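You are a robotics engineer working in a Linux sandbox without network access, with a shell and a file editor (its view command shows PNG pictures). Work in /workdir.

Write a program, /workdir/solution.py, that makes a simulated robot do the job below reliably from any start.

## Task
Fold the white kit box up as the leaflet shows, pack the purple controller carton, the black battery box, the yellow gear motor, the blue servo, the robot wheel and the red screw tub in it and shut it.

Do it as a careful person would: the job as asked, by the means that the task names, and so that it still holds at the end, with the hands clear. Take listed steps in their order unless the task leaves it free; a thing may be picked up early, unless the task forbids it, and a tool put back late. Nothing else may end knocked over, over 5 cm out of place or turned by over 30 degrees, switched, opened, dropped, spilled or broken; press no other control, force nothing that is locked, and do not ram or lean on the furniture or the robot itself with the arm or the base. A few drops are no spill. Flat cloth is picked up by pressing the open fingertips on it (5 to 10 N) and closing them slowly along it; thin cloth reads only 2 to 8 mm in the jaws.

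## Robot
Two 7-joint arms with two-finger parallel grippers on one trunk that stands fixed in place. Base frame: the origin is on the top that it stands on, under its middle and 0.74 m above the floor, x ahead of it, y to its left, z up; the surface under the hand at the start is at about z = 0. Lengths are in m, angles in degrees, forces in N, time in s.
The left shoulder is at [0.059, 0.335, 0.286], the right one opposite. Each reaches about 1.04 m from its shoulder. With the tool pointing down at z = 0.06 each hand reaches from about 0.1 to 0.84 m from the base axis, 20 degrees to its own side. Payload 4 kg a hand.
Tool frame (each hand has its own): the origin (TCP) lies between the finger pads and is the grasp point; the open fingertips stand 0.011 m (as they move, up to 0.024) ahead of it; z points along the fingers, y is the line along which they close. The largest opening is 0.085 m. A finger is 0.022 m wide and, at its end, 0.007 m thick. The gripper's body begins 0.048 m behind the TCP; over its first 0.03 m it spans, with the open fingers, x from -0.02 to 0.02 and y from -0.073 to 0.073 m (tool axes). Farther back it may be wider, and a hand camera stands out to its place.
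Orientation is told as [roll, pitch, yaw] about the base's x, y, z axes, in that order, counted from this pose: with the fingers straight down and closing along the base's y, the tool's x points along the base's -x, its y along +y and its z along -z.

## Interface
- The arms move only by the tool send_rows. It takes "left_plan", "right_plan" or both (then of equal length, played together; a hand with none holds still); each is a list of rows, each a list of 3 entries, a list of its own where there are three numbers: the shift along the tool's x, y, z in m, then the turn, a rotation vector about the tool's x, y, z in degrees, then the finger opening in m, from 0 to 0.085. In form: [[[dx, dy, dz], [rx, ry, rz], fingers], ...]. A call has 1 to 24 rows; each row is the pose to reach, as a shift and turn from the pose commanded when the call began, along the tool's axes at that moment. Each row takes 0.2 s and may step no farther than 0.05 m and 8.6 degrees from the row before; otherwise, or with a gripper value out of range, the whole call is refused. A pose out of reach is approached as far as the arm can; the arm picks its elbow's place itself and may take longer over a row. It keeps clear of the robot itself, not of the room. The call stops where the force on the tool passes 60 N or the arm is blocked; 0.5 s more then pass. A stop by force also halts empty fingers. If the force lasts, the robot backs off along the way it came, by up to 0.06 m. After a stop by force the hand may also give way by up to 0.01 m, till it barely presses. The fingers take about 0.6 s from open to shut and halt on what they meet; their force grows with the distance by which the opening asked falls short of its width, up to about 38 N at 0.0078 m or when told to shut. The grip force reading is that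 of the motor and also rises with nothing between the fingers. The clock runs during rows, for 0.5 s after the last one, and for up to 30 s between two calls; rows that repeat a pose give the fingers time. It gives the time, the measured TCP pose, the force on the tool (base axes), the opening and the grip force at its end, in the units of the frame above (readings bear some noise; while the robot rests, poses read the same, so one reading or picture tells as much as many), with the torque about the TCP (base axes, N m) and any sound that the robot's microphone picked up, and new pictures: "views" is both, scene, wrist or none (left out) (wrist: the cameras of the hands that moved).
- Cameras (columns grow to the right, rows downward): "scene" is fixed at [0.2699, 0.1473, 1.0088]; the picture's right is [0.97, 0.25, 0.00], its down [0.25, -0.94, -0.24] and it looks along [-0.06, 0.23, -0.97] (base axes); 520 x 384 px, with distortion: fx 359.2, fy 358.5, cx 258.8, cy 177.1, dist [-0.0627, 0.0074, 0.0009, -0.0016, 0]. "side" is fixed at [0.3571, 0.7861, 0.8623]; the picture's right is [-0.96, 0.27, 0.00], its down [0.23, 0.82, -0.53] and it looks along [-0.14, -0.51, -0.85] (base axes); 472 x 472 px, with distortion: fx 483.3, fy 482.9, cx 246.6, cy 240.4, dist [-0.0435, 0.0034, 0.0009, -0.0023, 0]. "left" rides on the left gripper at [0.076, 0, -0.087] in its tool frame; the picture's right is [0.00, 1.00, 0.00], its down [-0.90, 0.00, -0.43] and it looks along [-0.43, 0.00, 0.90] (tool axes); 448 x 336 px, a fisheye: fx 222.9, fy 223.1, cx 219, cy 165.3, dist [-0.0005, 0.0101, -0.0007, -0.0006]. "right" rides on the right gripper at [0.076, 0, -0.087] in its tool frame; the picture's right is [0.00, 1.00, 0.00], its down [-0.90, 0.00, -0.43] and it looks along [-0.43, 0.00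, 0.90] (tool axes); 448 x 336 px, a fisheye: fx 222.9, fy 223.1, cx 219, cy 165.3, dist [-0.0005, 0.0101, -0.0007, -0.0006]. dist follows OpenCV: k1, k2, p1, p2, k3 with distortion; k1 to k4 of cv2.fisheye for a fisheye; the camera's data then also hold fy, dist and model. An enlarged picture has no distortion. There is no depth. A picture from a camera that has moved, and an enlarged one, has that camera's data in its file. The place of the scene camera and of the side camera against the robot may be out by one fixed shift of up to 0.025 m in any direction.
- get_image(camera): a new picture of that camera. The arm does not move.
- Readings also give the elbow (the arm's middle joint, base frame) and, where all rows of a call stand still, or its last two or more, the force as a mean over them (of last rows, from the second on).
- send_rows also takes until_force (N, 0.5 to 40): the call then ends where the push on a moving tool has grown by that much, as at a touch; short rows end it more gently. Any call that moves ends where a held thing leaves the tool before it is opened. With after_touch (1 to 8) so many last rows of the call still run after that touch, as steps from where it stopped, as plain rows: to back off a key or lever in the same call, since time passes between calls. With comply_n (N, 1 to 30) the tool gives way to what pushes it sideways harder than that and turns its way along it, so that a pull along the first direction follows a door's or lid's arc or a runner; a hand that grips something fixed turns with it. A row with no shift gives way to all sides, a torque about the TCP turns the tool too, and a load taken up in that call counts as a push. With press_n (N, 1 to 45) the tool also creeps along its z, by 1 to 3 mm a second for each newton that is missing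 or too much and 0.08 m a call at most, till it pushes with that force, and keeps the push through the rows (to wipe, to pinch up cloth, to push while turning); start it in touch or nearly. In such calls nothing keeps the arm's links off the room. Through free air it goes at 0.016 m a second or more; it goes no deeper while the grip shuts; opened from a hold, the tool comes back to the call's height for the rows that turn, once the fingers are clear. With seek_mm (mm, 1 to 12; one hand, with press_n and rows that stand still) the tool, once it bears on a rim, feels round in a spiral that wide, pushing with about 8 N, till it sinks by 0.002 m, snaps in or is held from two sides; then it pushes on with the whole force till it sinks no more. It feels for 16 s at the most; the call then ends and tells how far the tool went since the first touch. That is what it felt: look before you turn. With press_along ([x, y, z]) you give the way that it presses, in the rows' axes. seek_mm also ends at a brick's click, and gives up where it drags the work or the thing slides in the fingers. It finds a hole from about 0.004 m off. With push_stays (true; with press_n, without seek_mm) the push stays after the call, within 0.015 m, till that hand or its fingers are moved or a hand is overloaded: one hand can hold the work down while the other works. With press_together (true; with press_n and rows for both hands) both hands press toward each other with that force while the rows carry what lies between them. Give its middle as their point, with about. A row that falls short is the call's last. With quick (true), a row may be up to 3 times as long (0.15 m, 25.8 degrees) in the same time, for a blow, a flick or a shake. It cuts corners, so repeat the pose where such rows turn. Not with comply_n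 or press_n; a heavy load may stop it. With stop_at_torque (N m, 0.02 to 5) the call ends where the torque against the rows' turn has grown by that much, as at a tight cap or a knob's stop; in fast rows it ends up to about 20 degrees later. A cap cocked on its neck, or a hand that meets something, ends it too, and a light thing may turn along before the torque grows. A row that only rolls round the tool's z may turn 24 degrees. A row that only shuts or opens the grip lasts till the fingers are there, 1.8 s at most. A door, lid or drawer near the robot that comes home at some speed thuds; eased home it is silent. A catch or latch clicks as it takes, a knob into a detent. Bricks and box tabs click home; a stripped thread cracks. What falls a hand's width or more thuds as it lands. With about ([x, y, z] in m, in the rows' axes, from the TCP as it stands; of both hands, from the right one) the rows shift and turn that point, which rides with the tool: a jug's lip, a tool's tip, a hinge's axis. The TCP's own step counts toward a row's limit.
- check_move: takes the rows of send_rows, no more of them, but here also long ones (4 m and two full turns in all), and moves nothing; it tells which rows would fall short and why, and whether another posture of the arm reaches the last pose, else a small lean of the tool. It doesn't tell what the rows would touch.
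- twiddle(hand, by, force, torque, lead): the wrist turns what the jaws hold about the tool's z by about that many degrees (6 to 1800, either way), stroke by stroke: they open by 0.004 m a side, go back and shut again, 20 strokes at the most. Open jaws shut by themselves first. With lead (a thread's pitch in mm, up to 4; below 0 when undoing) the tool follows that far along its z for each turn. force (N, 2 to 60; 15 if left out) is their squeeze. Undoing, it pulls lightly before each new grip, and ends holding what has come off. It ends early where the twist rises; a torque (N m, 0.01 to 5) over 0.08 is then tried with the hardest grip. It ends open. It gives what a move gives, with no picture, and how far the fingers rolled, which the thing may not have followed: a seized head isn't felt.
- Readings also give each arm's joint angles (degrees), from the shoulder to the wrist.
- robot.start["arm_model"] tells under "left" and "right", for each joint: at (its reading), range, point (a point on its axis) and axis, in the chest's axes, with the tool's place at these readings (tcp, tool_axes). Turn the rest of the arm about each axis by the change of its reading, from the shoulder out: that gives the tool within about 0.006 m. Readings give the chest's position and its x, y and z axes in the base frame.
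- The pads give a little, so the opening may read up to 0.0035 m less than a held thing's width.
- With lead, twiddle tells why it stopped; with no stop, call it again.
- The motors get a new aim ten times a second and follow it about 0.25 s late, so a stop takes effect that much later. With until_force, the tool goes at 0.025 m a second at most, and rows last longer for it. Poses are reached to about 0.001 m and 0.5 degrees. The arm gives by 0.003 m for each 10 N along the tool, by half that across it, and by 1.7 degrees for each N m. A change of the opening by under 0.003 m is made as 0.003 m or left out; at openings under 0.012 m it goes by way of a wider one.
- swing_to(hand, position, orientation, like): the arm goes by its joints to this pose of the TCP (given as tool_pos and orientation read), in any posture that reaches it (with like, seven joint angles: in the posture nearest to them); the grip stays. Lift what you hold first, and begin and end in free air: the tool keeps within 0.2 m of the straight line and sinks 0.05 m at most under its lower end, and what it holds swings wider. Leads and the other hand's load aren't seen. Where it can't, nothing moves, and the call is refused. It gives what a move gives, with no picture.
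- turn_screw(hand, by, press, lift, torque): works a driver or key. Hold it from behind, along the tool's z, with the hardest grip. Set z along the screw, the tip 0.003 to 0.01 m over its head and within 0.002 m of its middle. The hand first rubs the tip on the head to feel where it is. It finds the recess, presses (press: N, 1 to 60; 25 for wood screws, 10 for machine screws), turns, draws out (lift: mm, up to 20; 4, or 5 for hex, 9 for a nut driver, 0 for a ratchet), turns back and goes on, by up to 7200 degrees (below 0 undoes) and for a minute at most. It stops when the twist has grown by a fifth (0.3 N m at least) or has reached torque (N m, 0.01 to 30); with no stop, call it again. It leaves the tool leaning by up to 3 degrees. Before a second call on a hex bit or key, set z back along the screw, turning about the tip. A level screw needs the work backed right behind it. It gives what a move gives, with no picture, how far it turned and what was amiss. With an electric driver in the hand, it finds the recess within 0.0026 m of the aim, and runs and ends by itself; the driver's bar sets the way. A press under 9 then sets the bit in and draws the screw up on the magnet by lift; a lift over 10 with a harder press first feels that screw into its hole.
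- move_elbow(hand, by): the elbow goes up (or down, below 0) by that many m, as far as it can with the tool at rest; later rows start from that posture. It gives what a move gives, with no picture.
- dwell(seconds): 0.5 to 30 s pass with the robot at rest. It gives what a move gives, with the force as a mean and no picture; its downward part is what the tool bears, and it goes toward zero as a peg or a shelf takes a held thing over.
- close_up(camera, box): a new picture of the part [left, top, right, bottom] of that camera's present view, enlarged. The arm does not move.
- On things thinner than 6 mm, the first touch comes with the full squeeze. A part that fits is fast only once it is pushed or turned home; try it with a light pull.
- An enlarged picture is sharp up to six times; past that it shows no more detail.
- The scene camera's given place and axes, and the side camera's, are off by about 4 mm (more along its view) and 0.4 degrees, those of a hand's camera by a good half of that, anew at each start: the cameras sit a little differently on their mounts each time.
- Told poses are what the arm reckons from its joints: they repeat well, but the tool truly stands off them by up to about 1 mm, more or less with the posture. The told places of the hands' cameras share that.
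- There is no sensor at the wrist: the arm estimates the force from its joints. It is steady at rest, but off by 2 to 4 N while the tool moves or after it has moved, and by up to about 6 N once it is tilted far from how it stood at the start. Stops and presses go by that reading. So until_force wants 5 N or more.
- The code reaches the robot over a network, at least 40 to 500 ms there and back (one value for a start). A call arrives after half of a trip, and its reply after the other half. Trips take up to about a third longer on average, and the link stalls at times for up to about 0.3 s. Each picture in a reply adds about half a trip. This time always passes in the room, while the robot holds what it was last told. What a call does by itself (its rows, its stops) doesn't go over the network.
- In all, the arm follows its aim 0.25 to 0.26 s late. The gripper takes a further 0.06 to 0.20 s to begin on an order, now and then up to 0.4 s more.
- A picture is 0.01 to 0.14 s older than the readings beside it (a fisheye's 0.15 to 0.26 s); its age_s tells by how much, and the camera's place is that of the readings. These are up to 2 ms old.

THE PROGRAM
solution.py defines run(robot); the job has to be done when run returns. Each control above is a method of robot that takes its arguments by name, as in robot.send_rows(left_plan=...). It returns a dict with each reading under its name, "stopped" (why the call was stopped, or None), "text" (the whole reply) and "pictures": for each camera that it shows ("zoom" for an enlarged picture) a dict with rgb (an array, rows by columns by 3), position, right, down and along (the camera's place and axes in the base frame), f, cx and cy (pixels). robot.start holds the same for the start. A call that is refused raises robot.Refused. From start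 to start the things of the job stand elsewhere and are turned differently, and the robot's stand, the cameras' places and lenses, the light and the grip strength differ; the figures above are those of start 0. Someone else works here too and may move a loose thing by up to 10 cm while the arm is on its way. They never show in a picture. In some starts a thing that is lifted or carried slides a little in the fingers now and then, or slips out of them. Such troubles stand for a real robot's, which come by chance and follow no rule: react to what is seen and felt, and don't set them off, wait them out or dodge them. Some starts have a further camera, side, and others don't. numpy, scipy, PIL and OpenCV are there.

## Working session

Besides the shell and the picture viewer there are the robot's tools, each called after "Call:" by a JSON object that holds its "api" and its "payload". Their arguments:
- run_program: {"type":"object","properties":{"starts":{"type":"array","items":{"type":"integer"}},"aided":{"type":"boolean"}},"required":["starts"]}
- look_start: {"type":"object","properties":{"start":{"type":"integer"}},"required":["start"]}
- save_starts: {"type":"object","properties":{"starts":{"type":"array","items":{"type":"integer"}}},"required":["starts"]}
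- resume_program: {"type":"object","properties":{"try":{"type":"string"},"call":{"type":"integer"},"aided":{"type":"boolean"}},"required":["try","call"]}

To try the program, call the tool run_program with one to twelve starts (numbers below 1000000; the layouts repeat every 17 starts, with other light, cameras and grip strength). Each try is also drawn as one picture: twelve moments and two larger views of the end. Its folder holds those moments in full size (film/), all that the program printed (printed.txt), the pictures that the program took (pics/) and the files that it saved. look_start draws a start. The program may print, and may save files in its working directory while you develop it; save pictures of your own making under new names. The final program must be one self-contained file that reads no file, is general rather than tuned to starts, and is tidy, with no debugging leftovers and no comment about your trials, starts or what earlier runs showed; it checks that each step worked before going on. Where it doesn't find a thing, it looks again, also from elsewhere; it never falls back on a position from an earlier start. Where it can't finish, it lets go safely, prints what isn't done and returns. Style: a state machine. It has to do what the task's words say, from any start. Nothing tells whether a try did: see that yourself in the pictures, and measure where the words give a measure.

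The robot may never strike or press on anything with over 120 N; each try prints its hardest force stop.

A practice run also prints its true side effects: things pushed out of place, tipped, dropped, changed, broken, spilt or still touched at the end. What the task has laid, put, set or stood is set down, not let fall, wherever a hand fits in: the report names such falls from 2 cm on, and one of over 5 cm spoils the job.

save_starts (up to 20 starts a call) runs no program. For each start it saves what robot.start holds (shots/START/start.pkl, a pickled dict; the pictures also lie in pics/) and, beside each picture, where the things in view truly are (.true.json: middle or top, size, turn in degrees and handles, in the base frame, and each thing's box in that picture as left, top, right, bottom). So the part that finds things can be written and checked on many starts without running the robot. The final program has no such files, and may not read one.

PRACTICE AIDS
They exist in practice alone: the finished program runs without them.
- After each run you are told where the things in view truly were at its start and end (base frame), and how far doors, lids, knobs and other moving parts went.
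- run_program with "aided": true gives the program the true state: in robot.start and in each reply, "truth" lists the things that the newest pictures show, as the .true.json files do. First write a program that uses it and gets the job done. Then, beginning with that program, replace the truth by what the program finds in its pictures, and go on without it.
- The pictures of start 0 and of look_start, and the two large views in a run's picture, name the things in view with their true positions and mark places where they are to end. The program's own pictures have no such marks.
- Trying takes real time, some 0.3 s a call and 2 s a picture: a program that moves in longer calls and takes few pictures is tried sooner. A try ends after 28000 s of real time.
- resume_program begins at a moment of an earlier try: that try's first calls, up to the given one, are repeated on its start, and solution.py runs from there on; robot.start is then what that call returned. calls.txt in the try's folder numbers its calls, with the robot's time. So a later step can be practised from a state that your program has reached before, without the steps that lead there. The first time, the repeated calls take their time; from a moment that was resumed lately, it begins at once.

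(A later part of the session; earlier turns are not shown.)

```bash
cd /workdir && cat src/30_strokes.py src/33_steps.py src/35_placing.py
```

```text
# ---------------------------------------------------------------- strokes, in the box's frame

HOVER = 0.10
EDGE_BITE = 0.005
HOLDING_FORCE = 24
FURTHEST = {"side": 182, "wing": 182, "flap": 132}


def tool_axes(along, x_axis):
    """Tool axes with the fingers pointing along one way and the camera's side as near as may be to another."""
    along = unit(np.asarray(along, float))
    x_axis = unit(x_axis - along * (x_axis @ along))
    return np.c_[x_axis, np.cross(along, x_axis), along]


def corner_drop(axes):
    """How far the lowest corner of the shut fingertips lies under their middle."""
    return FINGER_HALF_WIDTH * abs(axes[2, 0]) + FINGER_THICKNESS * abs(axes[2, 1])


def lean_price(degrees, free=45.0):
    return 0.012 * (degrees / free) ** 2


def leaning_tools(leans, bearings=8, rolls=4):
    """Tool axes that lean from the upright by these angles, to all sides and with several rolls."""
    for lean in leans:
        for bearing in np.arange(bearings if lean else 1) * 360 / bearings:
            count = rolls if lean else 2 * rolls
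            for roll in np.arange(count) * 360 / count:
                yield lean, turn(Z, bearing) @ turn(X, lean) @ turn(Z, roll) @ TOOL_DOWN


def holds(spots, obstacles):
    """Ways to press the card down at one of these spots (x, y, price)."""
    strokes = []
    for lean, axes in leaning_tools((0, 15, 30, 45)):
        for x, y, price in spots:
            touch = vec(x, y, CARD + corner_drop(axes))
            above = touch + unit(Z - axes[:, 2]) * HOVER
            rows = [(*above, 0, FAST), (*(touch + 0.008 * Z), 0, FAST), (*touch, 0, SLOW), (*touch, 0, 0.008, HOLDING_FORCE)]
            strokes.append(Stroke(rows, axes, price + lean_price(lean, 80)))
    return Options(strokes).avoiding(obstacles)


def swept_blocks(folds, changes):
    """The standing panels before, during and after a fold."""
    blocks = standing_blocks(Frame(), folds)
    for change in changes:
        moving = [name for name in PANELS if carried_by(name, change)]
        blocks += standing_blocks(Frame(), {**folds, **change}, but=set(PANELS) - set(moving), lowest=0)
    return blocks


def edge_strokes(hinge, way, spots, leans=(0, -12, 12, -24, 24, -35, 35)):
    """The shut fingers' narrow side leads along a way (outward, up, pace) across a crease."""
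    strokes = []
    for (along, price), lean, facing in itertools.product(spots, leans, (1, -1)):
        axes = turn(X, lean) @ tool_axes(-Z, facing * X)
        rows = [(out + FINGER_HALF_WIDTH, along, up + corner_drop(axes), 0, pace) for out, up, pace in way]
        strokes.append(Stroke(rows, axes, price + lean_price(lean), lean=lean, outward=hinge.axes[:, 0]).placed(hinge))
    return Options(strokes)


def peel_way(length, pivot):
    """Bear on a flat panel's edge, take it up along its arc and let it spring back."""
    clear, radius = pivot + length + 0.009, length - EDGE_BITE
    arc = [(pivot + out, up, 0.007) for out, up in (polar(radius, angle) for angle in (8, 16, 30, 45, 60))]
    return [(clear, HOVER, FAST), (clear, 0.01, FAST), (clear, -0.002, SLOW), (pivot + radius, -0.0015, SLOW),
            *arc, (clear, arc[-1][1] - 0.006, EASY), (clear, 0.01, FAST)]


BITE_ROW, PEEL_ROWS = 3, 11


def flatten_strokes(name, folds):
    """Take a flat panel up and lay it over, so that it springs back to nearly upright."""
    panel, furthest = PANELS[name], FURTHEST[name.split()[-1]]
    way, radius = peel_way(panel.length, 0), panel.length - 0.014
    way.append((panel.length - 0.002, 0.003, EASY))
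    for angle in np.linspace(30, furthest, 9):
        out, up = polar(radius, angle)
        way.append((out, up + 2 * CARD * max(angle - 90, 0) / 90, 0.007))
    way += way[-1:] * 4 + [(way[-1][0], 0.06, EASY), (way[-1][0], HOVER, FAST)]
    reach = {"wing": 0.02, "side": 0.03, "flap": 0.055}[name.split()[-1]]
    spots = [(along, 0.05 * abs(along)) for along in np.linspace(-reach, reach, 5)]
    moving = [other for other in PANELS if carried_by(other, [name])]
    flat = {**folds, **{other: 172 if other == name else -85 for other in moving}}
    return edge_strokes(panel.hinge, way, spots).avoiding(standing_blocks(Frame(), flat, but=[name]))


def curl_strokes(folds):
    """Take the inner wall up and push it on till the front wall stands and the inner wall lies over the box."""
    wall, inner = PANELS["front wall"], PANELS["inner wall"]
    way = peel_way(inner.length + 0.002, wall.length + 0.0028)
    way += [(0.105, 0.004, EASY), (0.085, 0.014, SLOW), (0.07, 0.024, SLOW), (0.05, 0.044, SLOW), (0.025, 0.062, SLOW),
            (-0.007, 0.068, SLOW), (-0.028, 0.06, SLOW), (-0.02, 0.125, EASY)]
    spots = [(along, 0.05 * abs(along)) for along in (0, -0.022, 0.022)]
    moving = [other for other in PANELS if carried_by(other, ["front wall"])]
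    return edge_strokes(wall.hinge, way, spots).avoiding(standing_blocks(Frame(), folds, but=moving))


def ear_strokes(side, end, folds):
    """The outer finger takes an ear round its crease, the inner one takes over and shuts it against the side.

    The push is low and rising, or the ear's tip would dig into the card under it."""
    out, ahead = (-X if side == "left" else X), (-Y if end == "front" else Y)
    corner = out * (HALF_X - CARD / 2) + ahead * 0.0722
    way = [(-0.012, 0.024, HOVER, 0.067, FAST), (-0.012, 0.024, 0.016, 0.067, 0.025), (-0.05, 0.028, 0.017, 0.06, EASY),
           (-0.072, 0.031, 0.022, 0.06, SLOW), (-0.08, 0.022, 0.026, 0.05, SLOW), (-0.078, -0.004, 0.03, 0.04, SLOW),
           (-0.05, -0.004, 0.03, 0.012, 0.008), (-0.042, 0.005, 0.031, 0.012, SLOW), (-0.038, 0.005, 0.031, 0.066, EASY),
           (-0.036, -0.033, 0.028, 0.064, 0.007), (-0.024, -0.033, 0.026, 0.03, 0.007), (-0.012, -0.033, 0.026, 0.016, CREEP),
           (-0.004, -0.033, 0.026, 0.004, CREEP), (-0.004, -0.033, 0.026, 0.004, CREEP),
           (-0.045, -0.033, 0.026, 0.044, 0.008), (-0.045, -0.033, HOVER, 0.044, 0.02)]
    strokes = []
    for lean, tilt, facing in itertools.product((0, -15, 15, -30, 30, -42, 42), (0, -10, 10), (1, -1)):
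        axes = tool_axes(-Z - ahead * np.tan(np.radians(lean)) - out * np.tan(np.radians(tilt)), facing * ahead)
        back = FINGER_HALF_WIDTH + max(0.0, -0.02 * np.tan(np.radians(lean)))
        rows = [(*(corner + out * (pad + width / 2) + ahead * (lead + back) + Z * up), width, pace)
                for pad, lead, up, width, pace in way]
        strokes.append(Stroke(rows, axes, lean_price(lean, 60) + lean_price(tilt, 18)))
    moving = [name for name in PANELS if name in (f"{side} side", f"{side} {end} ear")]
    return Options(strokes).avoiding(standing_blocks(Frame(), folds, but=moving))


def lock_strokes(folds):
    """One finger rolls the inner wall over, the jaws shut it against the front wall and draw its tabs down."""
    way = [(0.075, 0.13, 0.014, FAST), (0.075, 0.075, 0.014, FAST), (0.03, 0.08, 0.03, SLOW), (0.0, 0.08, 0.06, SLOW),
           (-0.025, 0.075, 0.075, SLOW), (-0.038, 0.056, 0.075, SLOW), (-0.038, 0.04, 0.075, SLOW),
           (-0.034, 0.02, 0.05, SLOW), (-0.022, 0.008, 0.026, SLOW), (-0.013, 0.008, 0.014, CREEP),
           *[(-0.0045, 0.009, 0.004, CREEP)] * 3, *[(-0.0045, 0.003, 0.004, SLOW, 18)] * 2, (-0.0045, 0.002, 0.004, SLOW),
           *[(-0.0125, 0.004, 0.02, SLOW)] * 2, (-0.0125, HOVER, 0.02, 0.02)]
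    strokes = []
    for along, lean, facing in itertools.product((0, -0.025, 0.025), (0, -12, 12, -24, 24, -35, 35), (1, -1)):
        axes = turn(X, lean) @ tool_axes(-Z, facing * Y)
        rows = [(pad + width / 2, along, up + corner_drop(axes), width, *rest) for pad, up, width, *rest in way]
        strokes.append(Stroke(rows, axes, lean_price(lean, 55) + 0.1 * abs(along)).placed(PANELS["front wall"].hinge))
    moving = [other for other in PANELS if carried_by(other, ["front wall"])]
    return Options(strokes).avoiding(standing_blocks(Frame(), folds, but=moving))


def wall_grips(folds):
    """Ways to take hold of a standing wall."""
    walls = [(name, along) for name in SIDES if folds.get(name, 0) > 60 for along in (0, -0.04, 0.04)]
    walls += [("front wall", along) for along in (0, -0.06, 0.06) if folds.get("inner wall", 0) > 80]
    strokes = []
    for (name, along), lean, facing in itertools.product(walls, (0, -18, 18, -36, 36), (1, -1)):
        out = -0.0024 if name == "front wall" else 0.0
        rows = [(out, along, HOVER, 0.036, FAST), (out, along, 0.026, 0.036, EASY), (out, along, 0.026, 0, SLOW)]
        strokes.append(Stroke(rows, turn(X, lean) @ tool_axes(-Z, facing * Y), lean_price(lean, 70) + 0.05 * abs(along),
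                              wall=name).placed(PANELS[name].hinge))
    held = {name for name, _ in walls} | {"inner wall", "wall top"}
    return Options(strokes).avoiding(standing_blocks(Frame(), folds, but=held)) if strokes else None


def on_lid(back_wall, lid, along, above=0.0):
    """The place (y, z) of a point on the lid's outer face, so far from its crease."""
    frame = panel_frames(Frame(), {"back wall": back_wall, "lid": lid})["lid"]
    return frame(PANELS["lid"].crease + vec(0, along, -CARD / 2 - above))[1:]


def raise_strokes():
    """Pinch the tuck flap and take the lid up by it; the tool turns less than the lid, the flap's crease does the rest."""
    flap, strokes = PANELS["tuck flap"], []
    way = [(0, 0, 88, 0.09, 0.06, FAST), (0, 0, 88, 0.014, 0.06, EASY), (0, 0, 88, 0.014, 0.01, SLOW), (0, 0, 88, 0.014, 0, SLOW)]
    way += [(88 * share, 0, 88 - 46 * share, 0.014, 0, 0.012) for share in np.linspace(0, 1, 7)]
    way += [(88, 0, 42, 0.014, 0, 0.012), (66, 0, 52, 0.014, 0, 0.012), (44, 0, 60, 0.014, 0, 0.012), (44, 0, 60, 0.014, 0.06, SLOW), (44, 0, 60, 0.075, 0.06, EASY)]
    frames = [panel_frames(Frame(), {"back wall": back_wall, "lid": lid, "tuck flap": tuck})["tuck flap"]
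              for back_wall, lid, tuck, *_ in way]
    for along, lean, facing in itertools.product((0, -0.035, 0.035), (0, -15, 15, -30, 30), (1, -1)):
        grip = turn(Z, lean) @ tool_axes(-Y, facing * X)
        sunk = FINGER_HALF_WIDTH * abs(grip[1, 0])
        rows = [(*frame(flap.crease + vec(along, out + sunk, 0)), width, pace)
                for frame, (*_, out, width, pace) in zip(frames, way)]
        strokes.append(Stroke(rows, [frame.axes @ grip for frame in frames], lean_price(lean) + 0.05 * abs(along)))
    return Options(strokes)


def shut_strokes():
    """The shut fingers lay the lid over; they part on it, the front one bends the tuck flap in, the rear one presses.

    The way is that of the rear fingertip: its place, the opening, the tool's slant and the pace."""
    end, behind = PANELS["lid"].length, FINGER_THICKNESS * vec(*polar(1, -30))
    way = [((0.33, 0.14), 0, 30, FAST), ((0.275, 0.04), 0, 30, 0.02)]
    way += [(on_lid(back_wall, lid, end) - polar(0.02, 60) + behind + (0.004, 0), 0, 30, 0.008)
            for back_wall, lid in ((22, 0), (36, 0), (52, 3))]
    way += [(on_lid(back_wall, lid, along) + behind, 0, 30, 0.008) for back_wall, lid, along in (
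        (70, 7, 0.124), (86, 10, 0.124), (90, 25, 0.118), (90, 42, 0.11), (90, 63, 0.102))]
    way += [(on_lid(90, 64, 0.097), WIDEST, 34, 0.008), (on_lid(90, 66, 0.096), WIDEST, 0, 0.008),
            (on_lid(90, 67, 0.096), 0.046, -13, SLOW), (on_lid(90, 67, 0.096), 0.046, -13, SLOW),
            (on_lid(90, 78, 0.096), 0.048, -14, CREEP), (on_lid(90, 79, 0.098), 0.07, 8, SLOW),
            (on_lid(90, 90, 0.104), 0.07, 8, CREEP), (on_lid(90, 90, 0.104), 0.07, 8, SLOW, 8), ((-0.03, 0.14), 0.07, 8, EASY)]
    strokes = []
    for along, lean, facing in itertools.product((0, -0.035, 0.035), (0, -12, 12, -24, 24, -35, 35), (1, -1)):
        upright = turn(Y, lean) @ tool_axes(-Z, facing * X)
        aside, drop = along - FINGER_HALF_WIDTH * np.sign(lean) * np.cos(np.radians(lean)), corner_drop(upright)
        rows = [(aside, *(place + vec(*polar(width / 2, 180 - slant)) + polar(drop, 90 - slant)), width, *rest)
                for place, width, slant, *rest in way]
        axes = [turn(X, -slant) @ upright for _, _, slant, *_ in way]
        strokes.append(Stroke(rows, axes, lean_price(lean) + 0.1 * abs(along)))
    return Options(strokes)


# ---------------------------------------------------------------- the things to pack

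Kind = collections.namedtuple("Kind", "length width height round slot")
KINDS = {
    "purple controller carton": Kind(0.054, 0.034, 0.018, False, (0.046, -0.027)),
    "black battery box": Kind(0.052, 0.028, 0.017, False, (0.0015, 0.034)),
    "yellow gear motor": Kind(0.052, 0.022, 0.020, False, (0.004, -0.027)),
    "blue servo": Kind(0.042, 0.034, 0.016, False, (0.047, 0.034)),
    "robot wheel": Kind(0.042, 0.042, 0.018, True, (-0.042, -0.027)),
    "red screw tub": Kind(0.037, 0.037, 0.019, True, (-0.045, 0.034)),
}
GRIP_LEANS = (0, -15, 15, -30, 30)


def item_strokes(kind, leans, turns, rows):
    """Ways down to a thing that lies along x: rows of height, opening less its width, and pace."""
    strokes = []
    for lean, yaw in itertools.product(leans, turns):
        axes = turn(Z, yaw) @ turn(Y, lean) @ TOOL_DOWN
        tip = axes[:, 2] * (1, 1, 0) * 0.007 + Z * (0.003 + corner_drop(axes))
        strokes.append(Stroke([(*(tip + Z * up), kind.width + slack, pace) for up, slack, pace in rows], axes,
                              lean_price(lean), lean=lean))
    return strokes


def pick_strokes(kind, leans):
    rows = [(HOVER, 0.026, FAST), (0.03, 0.026, FAST), (0, 0.026, EASY), *[(0, -0.006, SLOW)] * 3, (HOVER, -0.006, 0.02)]
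    return Options(item_strokes(kind, leans, range(0, 360, 30 if kind.round else 180), rows))


def place_strokes(kind, leans):
    rows = [(HOVER, -0.006, FAST), (0.012, -0.006, 0.02), (0, -0.006, CREEP), *[(0, 0.008, SLOW)] * 2, (HOVER, 0.008, 0.02)]
    slot = Frame((*kind.slot, CARD), turn(Z, 90))
    return Options([stroke.placed(slot) for stroke in item_strokes(kind, leans, (0, 180), rows)])


# ---------------------------------------------------------------- the steps of the job

def spots_on(name, xs, ys, price=0.0):
    middle = PANELS[name].outline.mean(0)
    return [(x, y, price + 0.02 * np.hypot(x - middle[0], y - middle[1])) for x in xs for y in ys]


FLOOR_SPOTS = spots_on("floor", (-0.075, -0.03, 0.03, 0.075), (-0.05, 0, 0.05))
BACK_SPOTS = spots_on("back wall", (-0.06, 0, 0.06), (0.105,), 0.004)
LID_SPOTS = spots_on("lid", (-0.075, -0.03, 0.03, 0.075), (0.15, 0.2, 0.25))

SIDES = ("left side", "right side")
EARS = ("left front ear", "right front ear", "left back ear", "right back ear")
LID_FLAPS = ("left wing", "right wing", "tuck flap")
STAGES = (SIDES, EARS, ("front wall",), ("inner wall",), LID_FLAPS, tuple(KINDS), ("back wall",), ("lid",))


def folded(step):
    """The creases as a step leaves them."""
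    if step in SIDES:
        return {step: 86, step[:-4] + "front ear": -38, step[:-4] + "back ear": -38}
    return {"front wall": {"front wall": 45, "wall top": 28, "inner wall": 10},
            "inner wall": {"front wall": 90, "wall top": 85, "inner wall": 95},
            "tuck flap": {"tuck flap": 65}, "back wall": {"back wall": 22},
            "lid": {"back wall": 88, "lid": 92, "tuck flap": 88}}.get(step, {} if step in KINDS else {step: 88})


class Step:
    """What a step asks for: the options of the working and the holding hand, and the room that the card sweeps."""

    def __init__(self, name, folds):
        self.name, words, spots, slide = name, name.split(), FLOOR_SPOTS, 0.0
        if name in KINDS:
            self.work, spots, changes = place_strokes(KINDS[name], GRIP_LEANS), None, [{"floor": 0}]
        elif name in EARS:
            self.work, spots = ear_strokes(*words[:2], folds), FLOOR_SPOTS + BACK_SPOTS
            changes = [{name: angle} for angle in (-45, 0, 45, 90, 135, 175)]
        elif name == "front wall":
            self.work = curl_strokes(folds)
            changes = [{"front wall": angle, "wall top": 50, "inner wall": 20} for angle in (0, 45, 90)]
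        elif name == "inner wall":
            self.work = lock_strokes(folds)
            changes = [{"front wall": 90, "wall top": angle, "inner wall": angle} for angle in (20, 45, 65, 90)]
        elif name in ("back wall", "lid"):
            self.work, spots, slide = raise_strokes() if name == "back wall" else shut_strokes(), None, 0.016
            changes = [{"floor": 0, "back wall": angle, "lid": 5} for angle in (12, 30, 50, 70, 90)]
        else:
            self.work, spots = flatten_strokes(name, folds), FLOOR_SPOTS if name in SIDES else LID_SPOTS
            changes = [{name: angle} for angle in (20, 55, 90, 135, 172)]
            if name in SIDES:
                changes += [folded(name), {name: 165, words[0] + " front ear": -80, words[0] + " back ear": -80}]
        self.hold = spots and holds(spots, swept_blocks(folds, changes))
        self.sweep = np.concatenate([rim_points(Frame(), {**folds, **change}, moved_by=change) for change in changes])
        self.sweep = np.r_[self.sweep, self.sweep - slide * Y] if slide else self.sweep
        self.backing = PANELS["floor" if spots is None else PANELS[name].parent if name in EARS else name].outline
        self.backing = FLOOR_CORNERS if name in EARS + ("inner wall",) else self.backing
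        self.rough = self.work.thinned(16), self.hold and self.hold.thinned(110)


# ---------------------------------------------------------------- where the box should lie

GOOD_MERIT, CARD_MARGIN = 0.008, 0.012
PIXEL, CELL, CELLS, YAW_STEP = 0.0025, 5, 32, 5.0
SWING_ARM = 0.2


def slide_frames(start, goal, step=0.02):
    """The box's frames on a straight way from start to goal."""
    swing = wrap(goal.yaw - start.yaw)
    count = int(max(np.linalg.norm(goal.origin - start.origin), 0.3 * np.radians(abs(swing))) / step) + 2
    return [Frame.on_table(*(start.origin + share * (goal.origin - start.origin))[:2], start.yaw + share * swing)
            for share in np.linspace(0, 1, count)]


def frames_along(corners, step):
    return corners[:1] + [frame for a, b in zip(corners, corners[1:]) for frame in slide_frames(a, b, step)[1:]]


class Lattice:
    """Places and turns round the box's own, and the shortest free slide to each of them."""

    def __init__(self, box, room, table, rim, may_turn):
        self.box, self.yaws = box, np.arange(-180, 181, YAW_STEP) if may_turn else np.zeros(1)
        self.half = CELL * CELLS + int(0.36 / PIXEL)
        ticks = np.arange(-self.half, self.half + 1) * PIXEL
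        ground = box(np.stack(np.meshgrid(ticks, ticks, [0.006], indexing="ij"), -1))
        self.low, self.footing = clearance(room, ground), -table.distance(ground[:, :, 0])
        self.high = np.minimum(self.low, clearance(STAND, ground))
        self.room = self.room_for(rim, FLOOR_CORNERS)
        self.home = (len(self.yaws) // 2, CELLS, CELLS)
        self.least = min(CARD_MARGIN - 0.004, self.room[self.home] - 0.001)
        regions = ndimage.label(self.room >= self.least, np.ones((3, 3, 3)))[0]
        self.nodes = np.argwhere(regions == regions[self.home])
        self.marks = (self.nodes - self.home) * (SWING_ARM * np.radians(YAW_STEP), CELL * PIXEL, CELL * PIXEL)
        pairs = spatial.cKDTree(self.nodes).query_pairs(1.8, output_type="ndarray").T
        tight = 1 + 150 * np.maximum(0.02 - self.at_nodes(self.room), 0)
        lengths = np.linalg.norm(self.marks[pairs[0]] - self.marks[pairs[1]], axis=1) * tight[pairs].mean(0)
        graph = sparse.coo_matrix((lengths, pairs), (len(self.nodes),) * 2)
        start = np.abs(self.marks).sum(1).argmin()
        self.way, self.before = sparse.csgraph.dijkstra(graph, False, start, True)

    def at_nodes(self, volume):
        return volume[tuple(self.nodes.T)]

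    def least_under(self, field, points):
        least, span = np.ones((len(self.yaws), 2 * CELLS + 1, 2 * CELLS + 1), np.float32), 2 * CELL * CELLS + 1
        points = points[np.unique((points[:, :2] / 0.008).round(), axis=0, return_index=True)[1]]
        for layer, yaw in zip(least, self.yaws):
            for i, j, _ in (points @ turn(Z, yaw).T / PIXEL).round().astype(int) + self.half - CELL * CELLS:
                np.minimum(layer, field[i:i + span:CELL, j:j + span:CELL], out=layer)
        return least

    def room_for(self, points, backed):
        """The room round card points, flat ones passing under the robot's feet, and the table left round others."""
        raised = points[:, 2] > 0.006
        return np.minimum.reduce([self.least_under(self.low, points[~raised]), self.least_under(self.high, points[raised]),
                                  self.least_under(self.footing, backed)])

    def frame(self, node):
        return self.box.moved(*self.marks[node, 1:], self.yaws[self.nodes[node, 0]])

    def path(self, node):
        """The corners of the slide to a node."""
        chain = [node]
        while self.before[chain[-1]] >= 0:
            chain.append(self.before[chain[-1]])
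        chain, corners = chain[::-1], [0]
        room = self.at_nodes(self.room)[chain]
        while corners[-1] < len(chain) - 1:
            a = corners[-1]
            for b in range(len(chain) - 1, a, -1):
                line = np.linspace(self.nodes[chain[a]], self.nodes[chain[b]], 2 * (b - a) + 1)
                passed = ndimage.map_coordinates(self.room, line.T, order=1, mode="nearest").min()
                if b == a + 1 or (passed > min(room[a:b + 1].min(), 0.02) - 0.002 and abs(line[-1, 0] - line[0, 0]) < 20):
                    corners.append(b)
                    break
        return [self.frame(chain[i]) for i in corners]


class Placer:
    """Judges where on the table the box gives the arms room for what comes next."""

    def __init__(self, planner):
        self.planner, self.table, self.ahead, folds = planner, None, {}, {}
        self.pickers = dict.fromkeys(KINDS, HANDS)
        for name in itertools.chain(*STAGES):
            self.ahead[name] = Step(name, folds)
            folds.update(folded(name))

    def plan(self, step, box, joints_now=None, rough=False):
        """The hands' parts in a step where the box lies: (merit, worker, holder), or None."""
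        sweep = box(step.sweep)
        room = min(clearance(self.planner.room, sweep), clearance(STAND, sweep[sweep[:, 2] > 0.006]))
        if room < 0.005 or self.table.distance(box(step.backing)).max() > 0:
            return None
        work, hold = step.rough if rough else (step.work, step.hold)
        if hold:
            plan = self.planner.together(work, hold, box, joints_now, 3 if rough else 10)
        else:
            choice = self.planner.alone(work, box, joints_now, self.pickers.get(step.name, HANDS))
            plan = choice and (merit(choice.room, choice.price), choice, None)
        return plan and (min(plan[0], room + 0.002), *plan[1:])

    def prospect(self, box, stages, rough):
        """About how many of the coming steps can be made where the box lies, the roomy ones counting more."""
        total = 0.0
        for stage in stages:
            plans = [self.plan(self.ahead[name], box, rough=rough) for name in stage]
            merits = np.array([plan[0] for plan in plans if plan and plan[0] > 0])
            total += np.minimum(0.2 + 70 * merits, 0.8 + 12 * merits).sum() * (0.3 if stage[0] in KINDS else 1)
            rough = True
            if len(merits) < len(stage):
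                break
        return total

    def move(self, box, folds, stages, joints_now=None):
        """The best slide for the coming steps, as far as one grip can take it: (frames, choice), or None."""
        grips = wall_grips(folds)
        lattice = Lattice(box, self.planner.room, self.table, rim_points(Frame(), folds), grips is not None)
        grips = grips or holds(FLOOR_SPOTS, [])
        fits = [lattice.at_nodes(lattice.room_for(self.ahead[name].sweep, self.ahead[name].backing)) for name in stages[0]]
        fits = np.clip(np.minimum(fits, lattice.at_nodes(lattice.room)) - 0.004, 0, 0.012).sum(0) / 0.012
        rated = {}

        def rate(nodes, count, rough):
            nodes = np.array([node for node in nodes if fits[node] > 0 and (node not in rated or not rough)], int)
            chance = fits[nodes] * np.exp(-lattice.way[nodes] / 0.15)
            for node in nodes[np.argsort(self.planner.random.exponential(size=len(nodes)) / chance)[:count]]:
                rated[node] = self.prospect(lattice.frame(node), stages, rough)
            return sorted(rated, key=lambda node: 2 * lattice.way[node] - rated[node] - 9 * (rated[node] > 0))

        for rough in (True, True, False):
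            best = rate(range(len(fits)), 70, rough)
            for node in best[:3]:
                best = rate(np.flatnonzero(np.linalg.norm(lattice.marks - lattice.marks[node], axis=1) < 0.03), 8, rough)
            if best and rated[best[0]] > 0.8:
                break
        for node in best[:6]:
            frames = frames_along(lattice.path(node), 0.02)
            for share in (1, 0.7, 0.45) if rated[node] > 0 and len(frames) > 1 else ():
                part = frames[:max(2, round(share * len(frames)))]
                choice = self.planner.alone(grips.carried(part[:-1:2] + part[-1:]), Frame(), joints_now)
                if choice:
                    return part, choice
        return None
```

```bash
cd /workdir && cat src/40_motion.py dev.py devroom.py t4.py lib.py ld.py mk.sh e20.py e19.py e18.py
```

```text
# ---------------------------------------------------------------- moving the hands

MOST_ROWS, ROW_TURN = 24, 8.0


def between(a, b, share):
    twist = Rotation.from_matrix(a.axes.T @ b.axes).as_rotvec()
    return Pose(a.position + (b.position - a.position) * share, a.axes @ Rotation.from_rotvec(twist * share).as_matrix(),
                a.width + (b.width - a.width) * share, b.pace)


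def rows_needed(a, b):
    twist = np.degrees(Rotation.from_matrix(a.axes.T @ b.axes).magnitude())
    way = np.linalg.norm(b.position - a.position) + abs(b.width - a.width) / 2
    return max(1, int(np.ceil(max(way / b.pace, twist / ROW_TURN) - 1e-6)))


class Hands:
    """Both arms: what they read, what they were last told, and how they get about."""

    def __init__(self, robot, planner):
        self.robot, self.planner = robot, planner
        self.reading, self.aim, self.sounds = dict(robot.start), {}, []
        for hand in HANDS:
            self.aim[hand] = self.pose(hand)

    def note(self, reply):
        self.reading.update(reply)
        self.sounds += [str(value) for key, value in reply.items() if "sound" in key or "heard" in key]
        return reply

    def pose(self, hand):
        axes = Rotation.from_euler("xyz", self.reading[hand + "_orientation"], degrees=True).as_matrix() @ TOOL_DOWN
        return Pose(np.array(self.reading[hand + "_tool_pos"]), axes, np.clip(self.width(hand), 0, WIDEST))

    def width(self, hand):
        return self.reading[hand + "_width"]

    def force(self, hand):
        return np.array(self.reading[hand + "_wrist_force"])

    def joints(self):
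        return {hand: np.radians(self.reading[hand + "_joint angles"]) for hand in HANDS}

    def spheres(self, hand):
        return self.planner.arms[hand].spheres(self.joints()[hand][None], self.aim[hand].width)

    def settle(self, hand):
        self.aim[hand] = self.pose(hand)._replace(width=self.aim[hand].width)

    def follow(self, ways, may_stop=False, **options):
        """Take the hands through their lists of poses together; True unless the robot stopped on the way."""
        rows, last = [], {hand: self.aim[hand] for hand in ways}
        for goals in zip(*ways.values()):
            goals = {hand: self.loaded(hand, goal) for hand, goal in zip(ways, goals)}
            count = max(rows_needed(last[hand], goal) for hand, goal in goals.items())
            rows += [{hand: between(last[hand], goal, (i + 1) / count) for hand, goal in goals.items()}
                     for i in range(count)]
            last = goals
        while rows:
            batch = rows[:MOST_ROWS]
            plans = {hand + "_plan": [self.row(self.aim[hand], row[hand]) for row in batch] for hand in ways}
            reply = self.note(self.robot.send_rows(**plans, **options))
            self.aim.update(batch[-1])
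            stop, short = reply["stopped"] or "", any("out of reach" in key for key in reply)
            if not stop and not short:
                rows = rows[MOST_ROWS:]
                continue
            for hand in ways:
                self.settle(hand)
            if may_stop and not short:
                return False
            if "left the tool" not in stop:
                raise Trouble(stop or "a pose is out of reach")
            rest = rows[int(re.search(r"row (\d+)", stop).group(1)):] or rows[-1:]
            return self.follow({hand: [row[hand] for row in rest] for hand in ways}, **options)
        return True

    @staticmethod
    def row(origin, pose):
        shift = origin.axes.T @ (pose.position - origin.position)
        twist = Rotation.from_matrix(origin.axes.T @ pose.axes).as_rotvec(degrees=True)
        return [shift.round(5).tolist(), twist.round(3).tolist(), float(np.clip(pose.width, 0, WIDEST))]

    def shift(self, hand, by, pace=FAST, **options):
        aim = self.aim[hand]
        return self.follow({hand: [aim._replace(position=aim.position + by, pace=pace)]}, **options)

    def set_jaws(self, hand, width):
        if abs(width - self.aim[hand].width) > 0.002:
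            self.follow({hand: [self.aim[hand]._replace(width=width)]})

    def give(self, hand):
        return self.planner.arms[hand].give(self.joints()[hand])

    def push(self, hand):
        """The force that the hand puts on things, from how far it stays behind its aim."""
        return np.linalg.solve(self.give(hand), self.aim[hand].position - self.pose(hand).position)

    def loaded(self, hand, pose):
        """The aim at which the hand bears straight down at a pose with its load."""
        return pose._replace(position=pose.position - pose.load * self.give(hand) @ Z, load=0.0) if pose.load else pose

    def swing(self, hand, joints, splits=2):
        """Swing to a posture; where the arm finds no way, take it in halves and at last by rows."""
        position, axes = (a[0] for a in self.planner.arms[hand].forward(joints[None])[:2])
        angles = Rotation.from_matrix(axes @ TOOL_DOWN).as_euler("xyz", degrees=True)
        try:
            reply = self.note(self.robot.swing_to(hand=hand, position=position.tolist(), orientation=angles.tolist(),
                                                  like=np.degrees(joints).round(2).tolist()))
        except self.robot.Refused:
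            log("swing refused", hand, np.degrees(self.joints()[hand]).round(), np.degrees(joints).round(), splits)
            if not splits:
                self.follow({hand: [Pose(position, axes, self.aim[hand].width, 0.025)]})
                return
            self.swing(hand, (self.joints()[hand] + joints) / 2, splits - 1)
            self.swing(hand, joints, splits - 1)
            return
        self.settle(hand)
        if reply["stopped"]:
            raise Trouble(reply["stopped"])

    def itinerary(self, goals, widths, obstacles, keep_off):
        """Swings, one arm at a time, that end in the goal postures with an idle arm clear of the work."""
        now, idle = self.joints(), [hand for hand in HANDS if hand not in goals]
        in_the_way = [hand for hand in idle if gap_between(self.spheres(hand), keep_off[OTHER[hand]], ARM_RADII) < 0.03]
        orders = [] if in_the_way else [[(hand, goals[hand]) for hand in order] for order in itertools.permutations(goals)]
        for rank in range(3):
            for hand in in_the_way or HANDS:
                rests = self.planner.rests(hand, now, obstacles, keep_off.get(OTHER[hand]))
                if rank < len(rests):
                    orders.append([(hand, rests[rank])] + [(h, goals[h]) for h in (OTHER[hand], hand) if h in goals])
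        for effort in (0, 1, 3):
            for order in orders:
                joints, swings = dict(now), []
                for hand, goal in order:
                    other = self.planner.arms[OTHER[hand]].spheres(joints[OTHER[hand]][None], widths[OTHER[hand]])
                    postures = self.planner.route(hand, joints[hand], goal, widths[hand], obstacles, other, effort)
                    if postures is None:
                        break
                    joints[hand] = goal
                    swings.append((hand, postures))
                else:
                    return swings
        raise Trouble("no free way for the arms")

    def bring(self, choices, frame, obstacles):
        """Take the hands to where their strokes begin."""
        starts = {choice.hand: choice.stroke.placed(frame).poses()[0] for choice in choices}
        goals = {c.hand: self.planner.arms[c.hand].refine(c.joints[0], *starts[c.hand][:2]) for c in choices}
        widths = {hand: max(self.aim[hand].width, starts.get(hand, self.aim[hand]).width) for hand in HANDS}
        now = self.joints()
        for hand, postures in self.itinerary(goals, widths, obstacles, {c.hand: c.spheres for c in choices}):
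            if len(postures) > 1 or np.abs(postures[0] - now[hand]).max() > 0.05:
                for joints in postures:
                    self.swing(hand, joints)
                now = self.joints()
        self.follow({hand: [pose._replace(pace=FAST)] for hand, pose in starts.items()})


WATCH={}; OBS=[]
def print(*a):
    open('log.txt','a').write(' '.join(str(x) for x in a)+'\n')
log=print
np.set_printoptions(precision=4,suppress=True,linewidth=200)
class Dev:
    def __init__(s,robot,layout=None,folds=None):
        s.robot=robot; s.T={}
        s.planner=Planner(robot.start if 'arm_model' in robot.start else DEV_START)
        s.hands=Hands(robot,s.planner); s.folds=dict(folds or {}); s.see()
        if layout is None:
            c=np.array(s.T['white kit box']['centre']); layout=min(DEV_TRUTH,key=lambda i:np.linalg.norm(c-DEV_TRUTH[i]['white kit box']['centre']))
        s.planner.things=room_from_truth(DEV_TRUTH[layout]); s.T0=DEV_TRUTH[layout]; s.placer=Placer(s.planner); s.placer.table=table_from_truth(DEV_TRUTH[layout])
    def take(s,r):
        got={t['name'].replace('white kit box ',''):t for t in r.get('truth') or []}; s.T.update(got)
        if 'white kit box' in got: b=got['white kit box']; s.box=Frame.on_table(*b['centre'][:2],b['yaw'])
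        return got
    def see(s,cam='scene',tag=None):
        got=s.take(s.robot.get_image(camera=cam))
        if tag is not None: print(tag,'t',s.hands.reading['time'],s.box.origin[:2],round(s.box.yaw),got.get('white kit box',{}).get('tilt'),' '.join('%s=%g'%(''.join(w[0] for w in k.split())+k[-1]*(k=='lid'),round(t['now'])) for k,t in got.items() if 'now' in t and abs(t['now'])>1.5),s.hands.sounds); s.hands.sounds=[]
    def fold(s,step,watch=(),plan=None):
        if plan is None: f=Step(step,s.folds); plan=s.planner.together(f.work,f.hold,s.box,s.hands.joints())
        if plan is None: print(step,'no plan'); return False
        _,w,h=plan; H=s.hands
        print('==',step,w.hand,round(plan[0],3),'z',w.stroke.axes[0][:,2].round(2),'at',w.stroke.rows[3,:2],'hold',h.stroke.rows[-1,:2],h.stroke.axes[0][:,2].round(2))
        H.bring([w,h],s.box,standing_blocks(s.box,s.folds))
        hp=h.stroke.placed(s.box).poses(); H.follow({h.hand:hp[1:]})
        wp=w.stroke.placed(s.box).poses(); i0=1
        def lag(): return ((H.pose(w.hand).position-H.aim[w.hand].position)@s.box.axes*1000).round(1)
        if 'outward' in w.stroke.note:
            out=s.box.axes@w.stroke.note['outward']; shift=0; name=step.replace('wing','lid wing').replace('tuck','lid').replace('front wall','inner wall')
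            for k in range(3):
                sh=lambda ps:[p._replace(position=p.position+out*shift) for p in ps]
                H.follow({w.hand:sh(wp[1:BITE_ROW+1])}); l1=lag()
                H.follow({w.hand:sh(wp[BITE_ROW+1:PEEL_ROWS-2])}); l2=lag()
                H.follow({w.hand:sh(wp[PEEL_ROWS-2:PEEL_ROWS])}); s.see(w.hand,'  peel lean %d %s %s'%(w.stroke.note['lean'],l1,l2))
                if s.T[name]['now']+(name=='inner wall')*s.T.get('wall top',{'now':0})['now']>15: break
            i0=PEEL_ROWS
        for i in watch:
            i%=len(wp)
            H.follow({w.hand:wp[i0:i+1]}); i0=i+1
            s.see(w.hand,'  %d F%s w%.4f%s'%(i,(H.push(w.hand)@s.box.axes).round(1),H.width(w.hand),' CLICK'*('click' in H.reading['text'])))
        H.follow({w.hand:wp[i0:]}); H.follow({h.hand:hp[-2::-1]})
        s.see(w.hand,'  done'); s.folds.update(folded(step)); return True
    def carry(s,goal,c):
        H=s.hands; H.bring([c],s.box,standing_blocks(s.box,s.folds)); h=c.hand
        ps=c.stroke.placed(s.box).poses()
        if 'wall' in c.stroke.note:
            H.follow({h:ps[1:]+ps[-1:]*2}); print('  grip',c.stroke.note,H.width(h))
            H.follow({h:[c.stroke.placed(f).poses()[-1]._replace(pace=0.02) for f in slide_frames(s.box,goal)[1:]]})
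            H.follow({h:c.stroke.placed(goal).poses()[-2::-1]})
        else:
            H.follow({h:ps[1:]}); H.shift(h,goal.origin-s.box.origin,EASY); H.shift(h,ps[0].position-ps[-1].position+0.02*Z)
        s.see(h,'  moved want %s %d'%(goal.origin[:2],goal.yaw))
    def auto(s,stages):
        stages=[list(k) for k in stages]; moves=0
        while stages:
            plans=[(s.placer.plan(Step(k,s.folds),s.box,s.hands.joints()),k) for k in stages[0]]
            plans=[p for p in plans if p[0] and p[0][0]>GOOD_MERIT-0.003-0.004*moves]
            if plans:
                p,k=max(plans,key=lambda p:p[0][0]); s.fold(k,WATCH.get(k.split()[-1],()) if k!='front wall' else (),p); stages[0].remove(k); stages=[k for k in stages if k]; moves=0; continue
            m=s.placer.move(s.box,s.folds,lambda g:s.placer.prospect(g,stages),s.hands.joints()); moves+=1
            if m is None or moves>3: print('STUCK'); return False
            s.carry(m[1],m[2])
        return True
    def pack(s,name):
        H=s.hands; kind=KINDS[name]; t=s.T.get(name) or s.T0[name]; item=Frame((*t['centre'][:2],0.004),turn(Z,t['yaw']))
        slot=s.box@Frame((*kind.slot,CARD),turn(Z,90)); pl=s.planner.without('tray'); best=None
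        for lean in GRIP_LEANS:
            for hand in HANDS:
                a=pl.alone(pick_strokes(kind,lean),item,H.joints(),(hand,))
                b=a and pl.alone(place_strokes(kind,lean),slot,{hand:a.joints[-1]},(hand,))
                if b:
                    m=merit(min(a.room,b.room),a.price+b.price)
                    if best is None or m>best[0]: best=(m,a,b)
        if not best: print(name,'no plan'); return
        m,a,b=best; h=a.hand; ob=standing_blocks(s.box,s.folds)
        H.bring([a],item,ob); f0=H.force(h); H.follow({h:a.stroke.placed(item).poses(1)}); w=H.width(h); g=H.reading[h+'_gripper_force']
        H.bring([b],slot,ob); H.follow({h:b.stroke.placed(slot).poses(1)})
        s.see(h); t=s.T.get(name); print(name,h,round(m,3),a.stroke.note,w,g,'t',H.reading['time'],t and s.box.local(t['centre']).round(3))
    def shut(s,watch,opts=None):
        H=s.hands; c=s.planner.alone(opts or shut_strokes(),s.box,H.joints())
        if not c: print('no shut plan'); return
        h=c.hand; print('shut',h,c.room,c.stroke.axes[0][:,2].round(2),c.stroke.rows[0,0])
        H.bring([c],s.box,standing_blocks(s.box,s.folds)); ps=c.stroke.placed(s.box).poses(); i0=1
        if OBS: s.observe(OTHER[h],*OBS,keep=c.spheres)
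        for i in watch:
            H.follow({h:ps[i0:i+1]}); i0=i+1; s.see(OTHER[h],'  %d F%s'%(i,(H.push(h)@s.box.axes).round(1)))
        if ps[i0:]: H.follow({h:ps[i0:]})
        s.see('scene','  done'); return h
    def observe(s,hand,target,dirs,dist,keep):
        st=[]
        for d in dirs:
            for roll in range(0,360,45):
                al=unit(vec(*d)); x=unit(np.cross(al,np.cross(Z,al))); cam=np.c_[x,np.cross(al,x),al]@turn(Z,roll)
                axes=cam@turn(Y,25.5); p=vec(*target)-al*dist-axes@vec(0.076,0,-0.087)
                st.append(Stroke([(*(p+axes[:,2]*tip_ahead(0.085)),0.085,FAST)],axes,0.00002*abs(wrap(roll))))
        o=Options(st); sv=s.planner.survey(hand,o,s.box,s.hands.joints()); ok=np.flatnonzero(gap_between(sv[2][:,0],keep,ARM_RADII)>0.03) if len(sv[0]) else []
        print('observer',len(ok))
        if len(ok):
            c=s.planner.pick(hand,o,sv,ok[0]); c.spheres=c.spheres+5; s.hands.bring([c],s.box,standing_blocks(s.box,s.folds))
def room_from_truth(T):
    """dev only: obstacles from the truth"""
    room={}
    t=T.get('box leaflet',{'centre':[-0.2,0.27],'yaw':100}); f=Frame.on_table(*t['centre'][:2],t['yaw'])
    sheet=f@Frame((0,-0.0965,0),turn(X,63))
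    room['leaflet']=Block(sheet,vec(-0.21,0,-0.1),vec(0.21,0.297,0.002))
    box=T['white kit box']; odd=box['yaw']<60
    table=Frame.on_table(0,0,-90 if odd else 45)
    its=[T[n]['centre'] for n in T if n.split()[0] in('purple','black','yellow','blue','robot','red') and 'size' in T[n]]
    ys=[T[n]['yaw'] for n in ('purple controller carton','black battery box','yellow gear motor') if n in T]
    c=np.mean(its,0); tr=Frame.on_table(c[0],c[1],np.mean(ys))
    room['tray']=Block(tr,vec(-0.095,-0.125,0),vec(0.095,0.125,0.024))
    s=table.local(c)[0]
    cl=table(vec(s,-0.2,0)) if not odd else vec(-0.13,-0.15,0)
    room['cloth']=Post(cl[0],cl[1],0.1,0,0.07)
    room['wall']=Block(table,vec(-2,-1.5,-1),vec(2,-0.45 if not odd else -0.42,2))
    return room
def table_from_truth(T):
    if T['white kit box']['yaw']<60: return Block(Frame(),vec(-0.42,-0.4,-1),vec(0.37,1.2,1))
    return Block(Frame.on_table(0,0,45),vec(-0.8,-0.45,-1),vec(1.0,0.245,1))
import os; os.environ['OMP_NUM_THREADS']='1'
exec(open('/workdir/ld.py').read())
pc=None
for i in map(int,sys.argv[1:]):
    st=lib.start(i); T=lib.truth(i); pl=Planner(st); pl.things=room_from_truth(T); b=T['white kit box']; box=Frame.on_table(*b['centre'][:2],b['yaw'])
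    pc=pc or Placer(pl); pc.planner=pl; pc.table=table_from_truth(T)
    for n,k in KINDS.items():
        t=T[n]; pc.pickers[n]=[h for h in HANDS if pl.without('tray').alone(pick_strokes(k,GRIP_LEANS),Frame((*t['centre'][:2],0.004),turn(Z,t['yaw'])),None,(h,))]
    stages=[list(s) for s in STAGES]; folds={}; out=[''.join('-lrb'[('left' in v)+2*('right' in v)] for v in pc.pickers.values())]; t0=time.time(); moves=0
    while stages:
        plans=[(pc.plan(Step(s,folds),box),s) for s in stages[0]]
        plans=[p for p in plans if p[0] and p[0][0]>GOOD_MERIT-0.003*moves]
        if plans:
            p,s=max(plans,key=lambda p:p[0][0]); out.append('%s:%s%d'%(''.join(w[0] for w in s.split()),p[1].hand[0],p[0]*1000))
            stages[0].remove(s); folds.update(folded(s)); stages=[s for s in stages if s]; moves=0; continue
        m=pc.move(box,folds,stages)
        moves+=1
        if m is None or moves>4: out.append('STUCK'); break
        g=m[0][-1]; out.append('[%s%d %d,%d,%d]'%(m[1].hand[0],len(m[0]),*(g.origin[:2]*100),g.yaw)); box=g
    print(i,' '.join(out),round(time.time()-t0),flush=True)
import pickle,json,numpy as np,cv2
np.set_printoptions(precision=4,suppress=True,linewidth=200)
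def project(cam,P):
    P=np.asarray(P,float); d=P-np.array(cam['position'])
    x=d@np.array(cam['right']);y=d@np.array(cam['down']);z=d@np.array(cam['along'])
    m=cam.get('model'); fx=cam['f']; fy=cam.get('fy',fx)
    if m=='fisheye':
        r=np.hypot(x,y)+1e-12; th=np.arctan2(r,z); k=cam['dist']; t2=th*th
        td=th*(1+t2*(k[0]+t2*(k[1]+t2*(k[2]+t2*k[3])))); u=x/r*td; v=y/r*td
        u=np.where(th<1.45,u,9)
    else:
        zz=np.maximum(z,1e-3);u=x/zz;v=y/zz
        if m=='radial':
            k1,k2,p1,p2,k3=cam['dist']; r2=np.minimum(u*u+v*v,2.5); g=1+r2*(k1+r2*(k2+r2*k3))
            u,v=u*g+2*p1*u*v+p2*(r2+2*u*u), v*g+p1*(r2+2*v*v)+2*p2*u*v
    return np.stack([cam['cx']+fx*u,cam['cy']+fy*v],-1)
def ortho(cam,c,yaw,xr,yr,res,z=0.001,rgb=None):
    xs=np.arange(xr[0],xr[1],res); ys=np.arange(yr[1],yr[0],-res)
    X,Y=np.meshgrid(xs,ys); a=np.radians(yaw)
    P=np.stack([c[0]+X*np.cos(a)-Y*np.sin(a),c[1]+X*np.sin(a)+Y*np.cos(a),X*0+z],-1)
    uv=project(cam,P).astype(np.float32)
    return cv2.remap(cam['rgb'] if rgb is None else rgb,uv[...,0],uv[...,1],cv2.INTER_LINEAR)
def start(i): return pickle.load(open(f'/workdir/shots/{i}/start.pkl','rb'))
def truth(i):
    T={}
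    for c in ['scene','side','left','right']:
        try:
            for t in json.load(open(f'/workdir/shots/{i}/pics/000_{c}.true.json'))['things']: T[t['name']]=t
        except FileNotFoundError: pass
    return T
def loadpic(p):
    c=json.load(open(p[:-4]+'.json')); c['rgb']=cv2.imread(p)[:,:,::-1].copy(); return c
def grid(ims,n):
    H=max(i.shape[0] for i in ims);W=max(i.shape[1] for i in ims)
    ims=[cv2.copyMakeBorder(i,0,H-i.shape[0],0,W-i.shape[1],0) for i in ims]
    while len(ims)%n: ims.append(ims[0]*0)
    return np.vstack([np.hstack(ims[r:r+n]) for r in range(0,len(ims),n)])
import glob,sys,time
for f in sorted(glob.glob('/workdir/src/[1234]*.py'))+['/workdir/devroom.py']: exec(open(f).read())
import lib,pickle
#!/bin/bash
cd /workdir; cat src/[1-4]*.py devmodel.py devroom.py dev.py "$@" > solution.py; python3 -c "import ast;ast.parse(open('solution.py').read())"
def run(robot):
    d=Dev(robot); H=d.hands; d.see('scene','start')
    c=d.planner.alone(holds(spots_on('floor',(0.0,),(-0.03,)),[]),d.box,H.joints(),('right',)); h=c.hand
    print(c.stroke.axes[0][:,2]); H.bring([c],d.box,[])
    ps=c.stroke.placed(d.box).poses(); H.follow({h:ps[1:3]}); p=ps[2]; sg=1
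    for load,pace,width in ((5,0.008,0),(12,0.008,0),(24,0.008,0),(5,0.02,0),(8,0.008,0.06),(3,0.008,0)):
        dz=(tip_ahead(0)-tip_ahead(width))*p.axes[:,2]
        q=p._replace(position=p.position+dz,width=width)
        H.follow({h:[q._replace(position=q.position+0.02*Z),q._replace(position=q.position+0.02*Z),q._replace(pace=SLOW),q._replace(load=load)]}); d.see(h); b0=d.box.origin; y0=d.box.yaw; t0=H.pose(h).position; f0=H.push(h)
        v=d.box.axes@vec(0,0.06*sg,0); sg=-sg
        H.follow({h:[q._replace(position=q.position+v,load=load,pace=pace)]}); d.see(h)
        print(load,pace,width,'f0',f0.round(1),'f',H.push(h).round(1),'tool',(H.pose(h).position-t0)@d.box.axes,'box',(d.box.origin-b0)@d.box.axes,round(d.box.yaw-y0))
        p=p._replace(position=p.position+v); H.follow({h:[H.aim[h]._replace(position=H.aim[h].position+0.03*Z)]})
    H.shift(h,0.25*Z)
    for h,j in (('left',(-130,10,0,85,0,75,0)),('left',(-95,25,0,75,0,50,0))):
        H.swing(h,np.radians(j)); robot.get_image(camera=h); print(H.pose(h).position)
    robot.get_image(camera='scene')
def run(robot):
    d=Dev(robot,2,{'left side':89,'right side':89,**{e:87 for e in EARS},**folded('inner wall'),'left wing':92,'right wing':92,'tuck flap':60,'back wall':22}); H=d.hands
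    H.aim['right']=H.aim['right']._replace(width=0)
    d.see('scene','start'); OBS.extend([(0,0,0.06),[(1,y,z) for y in (0,-0.3,-0.6,-1) for z in (-0.3,-0.6)],0.33])
    d.shut((2,3,4,6,7,8,9,10,11,13,14,15,17))
    robot.dwell(seconds=2); d.see('scene','after')
def run(robot):
    d=Dev(robot,2,{'left side':89,'right side':89,**{e:87 for e in EARS},**folded('inner wall'),'left wing':92,'right wing':92,'tuck flap':65}); H=d.hands
    H.aim['right']=H.aim['right']._replace(width=0)
    d.see('scene','start')
    d.shut((4,7,11,13,14),raise_strokes())
    robot.dwell(seconds=2); d.see('scene','after')
```

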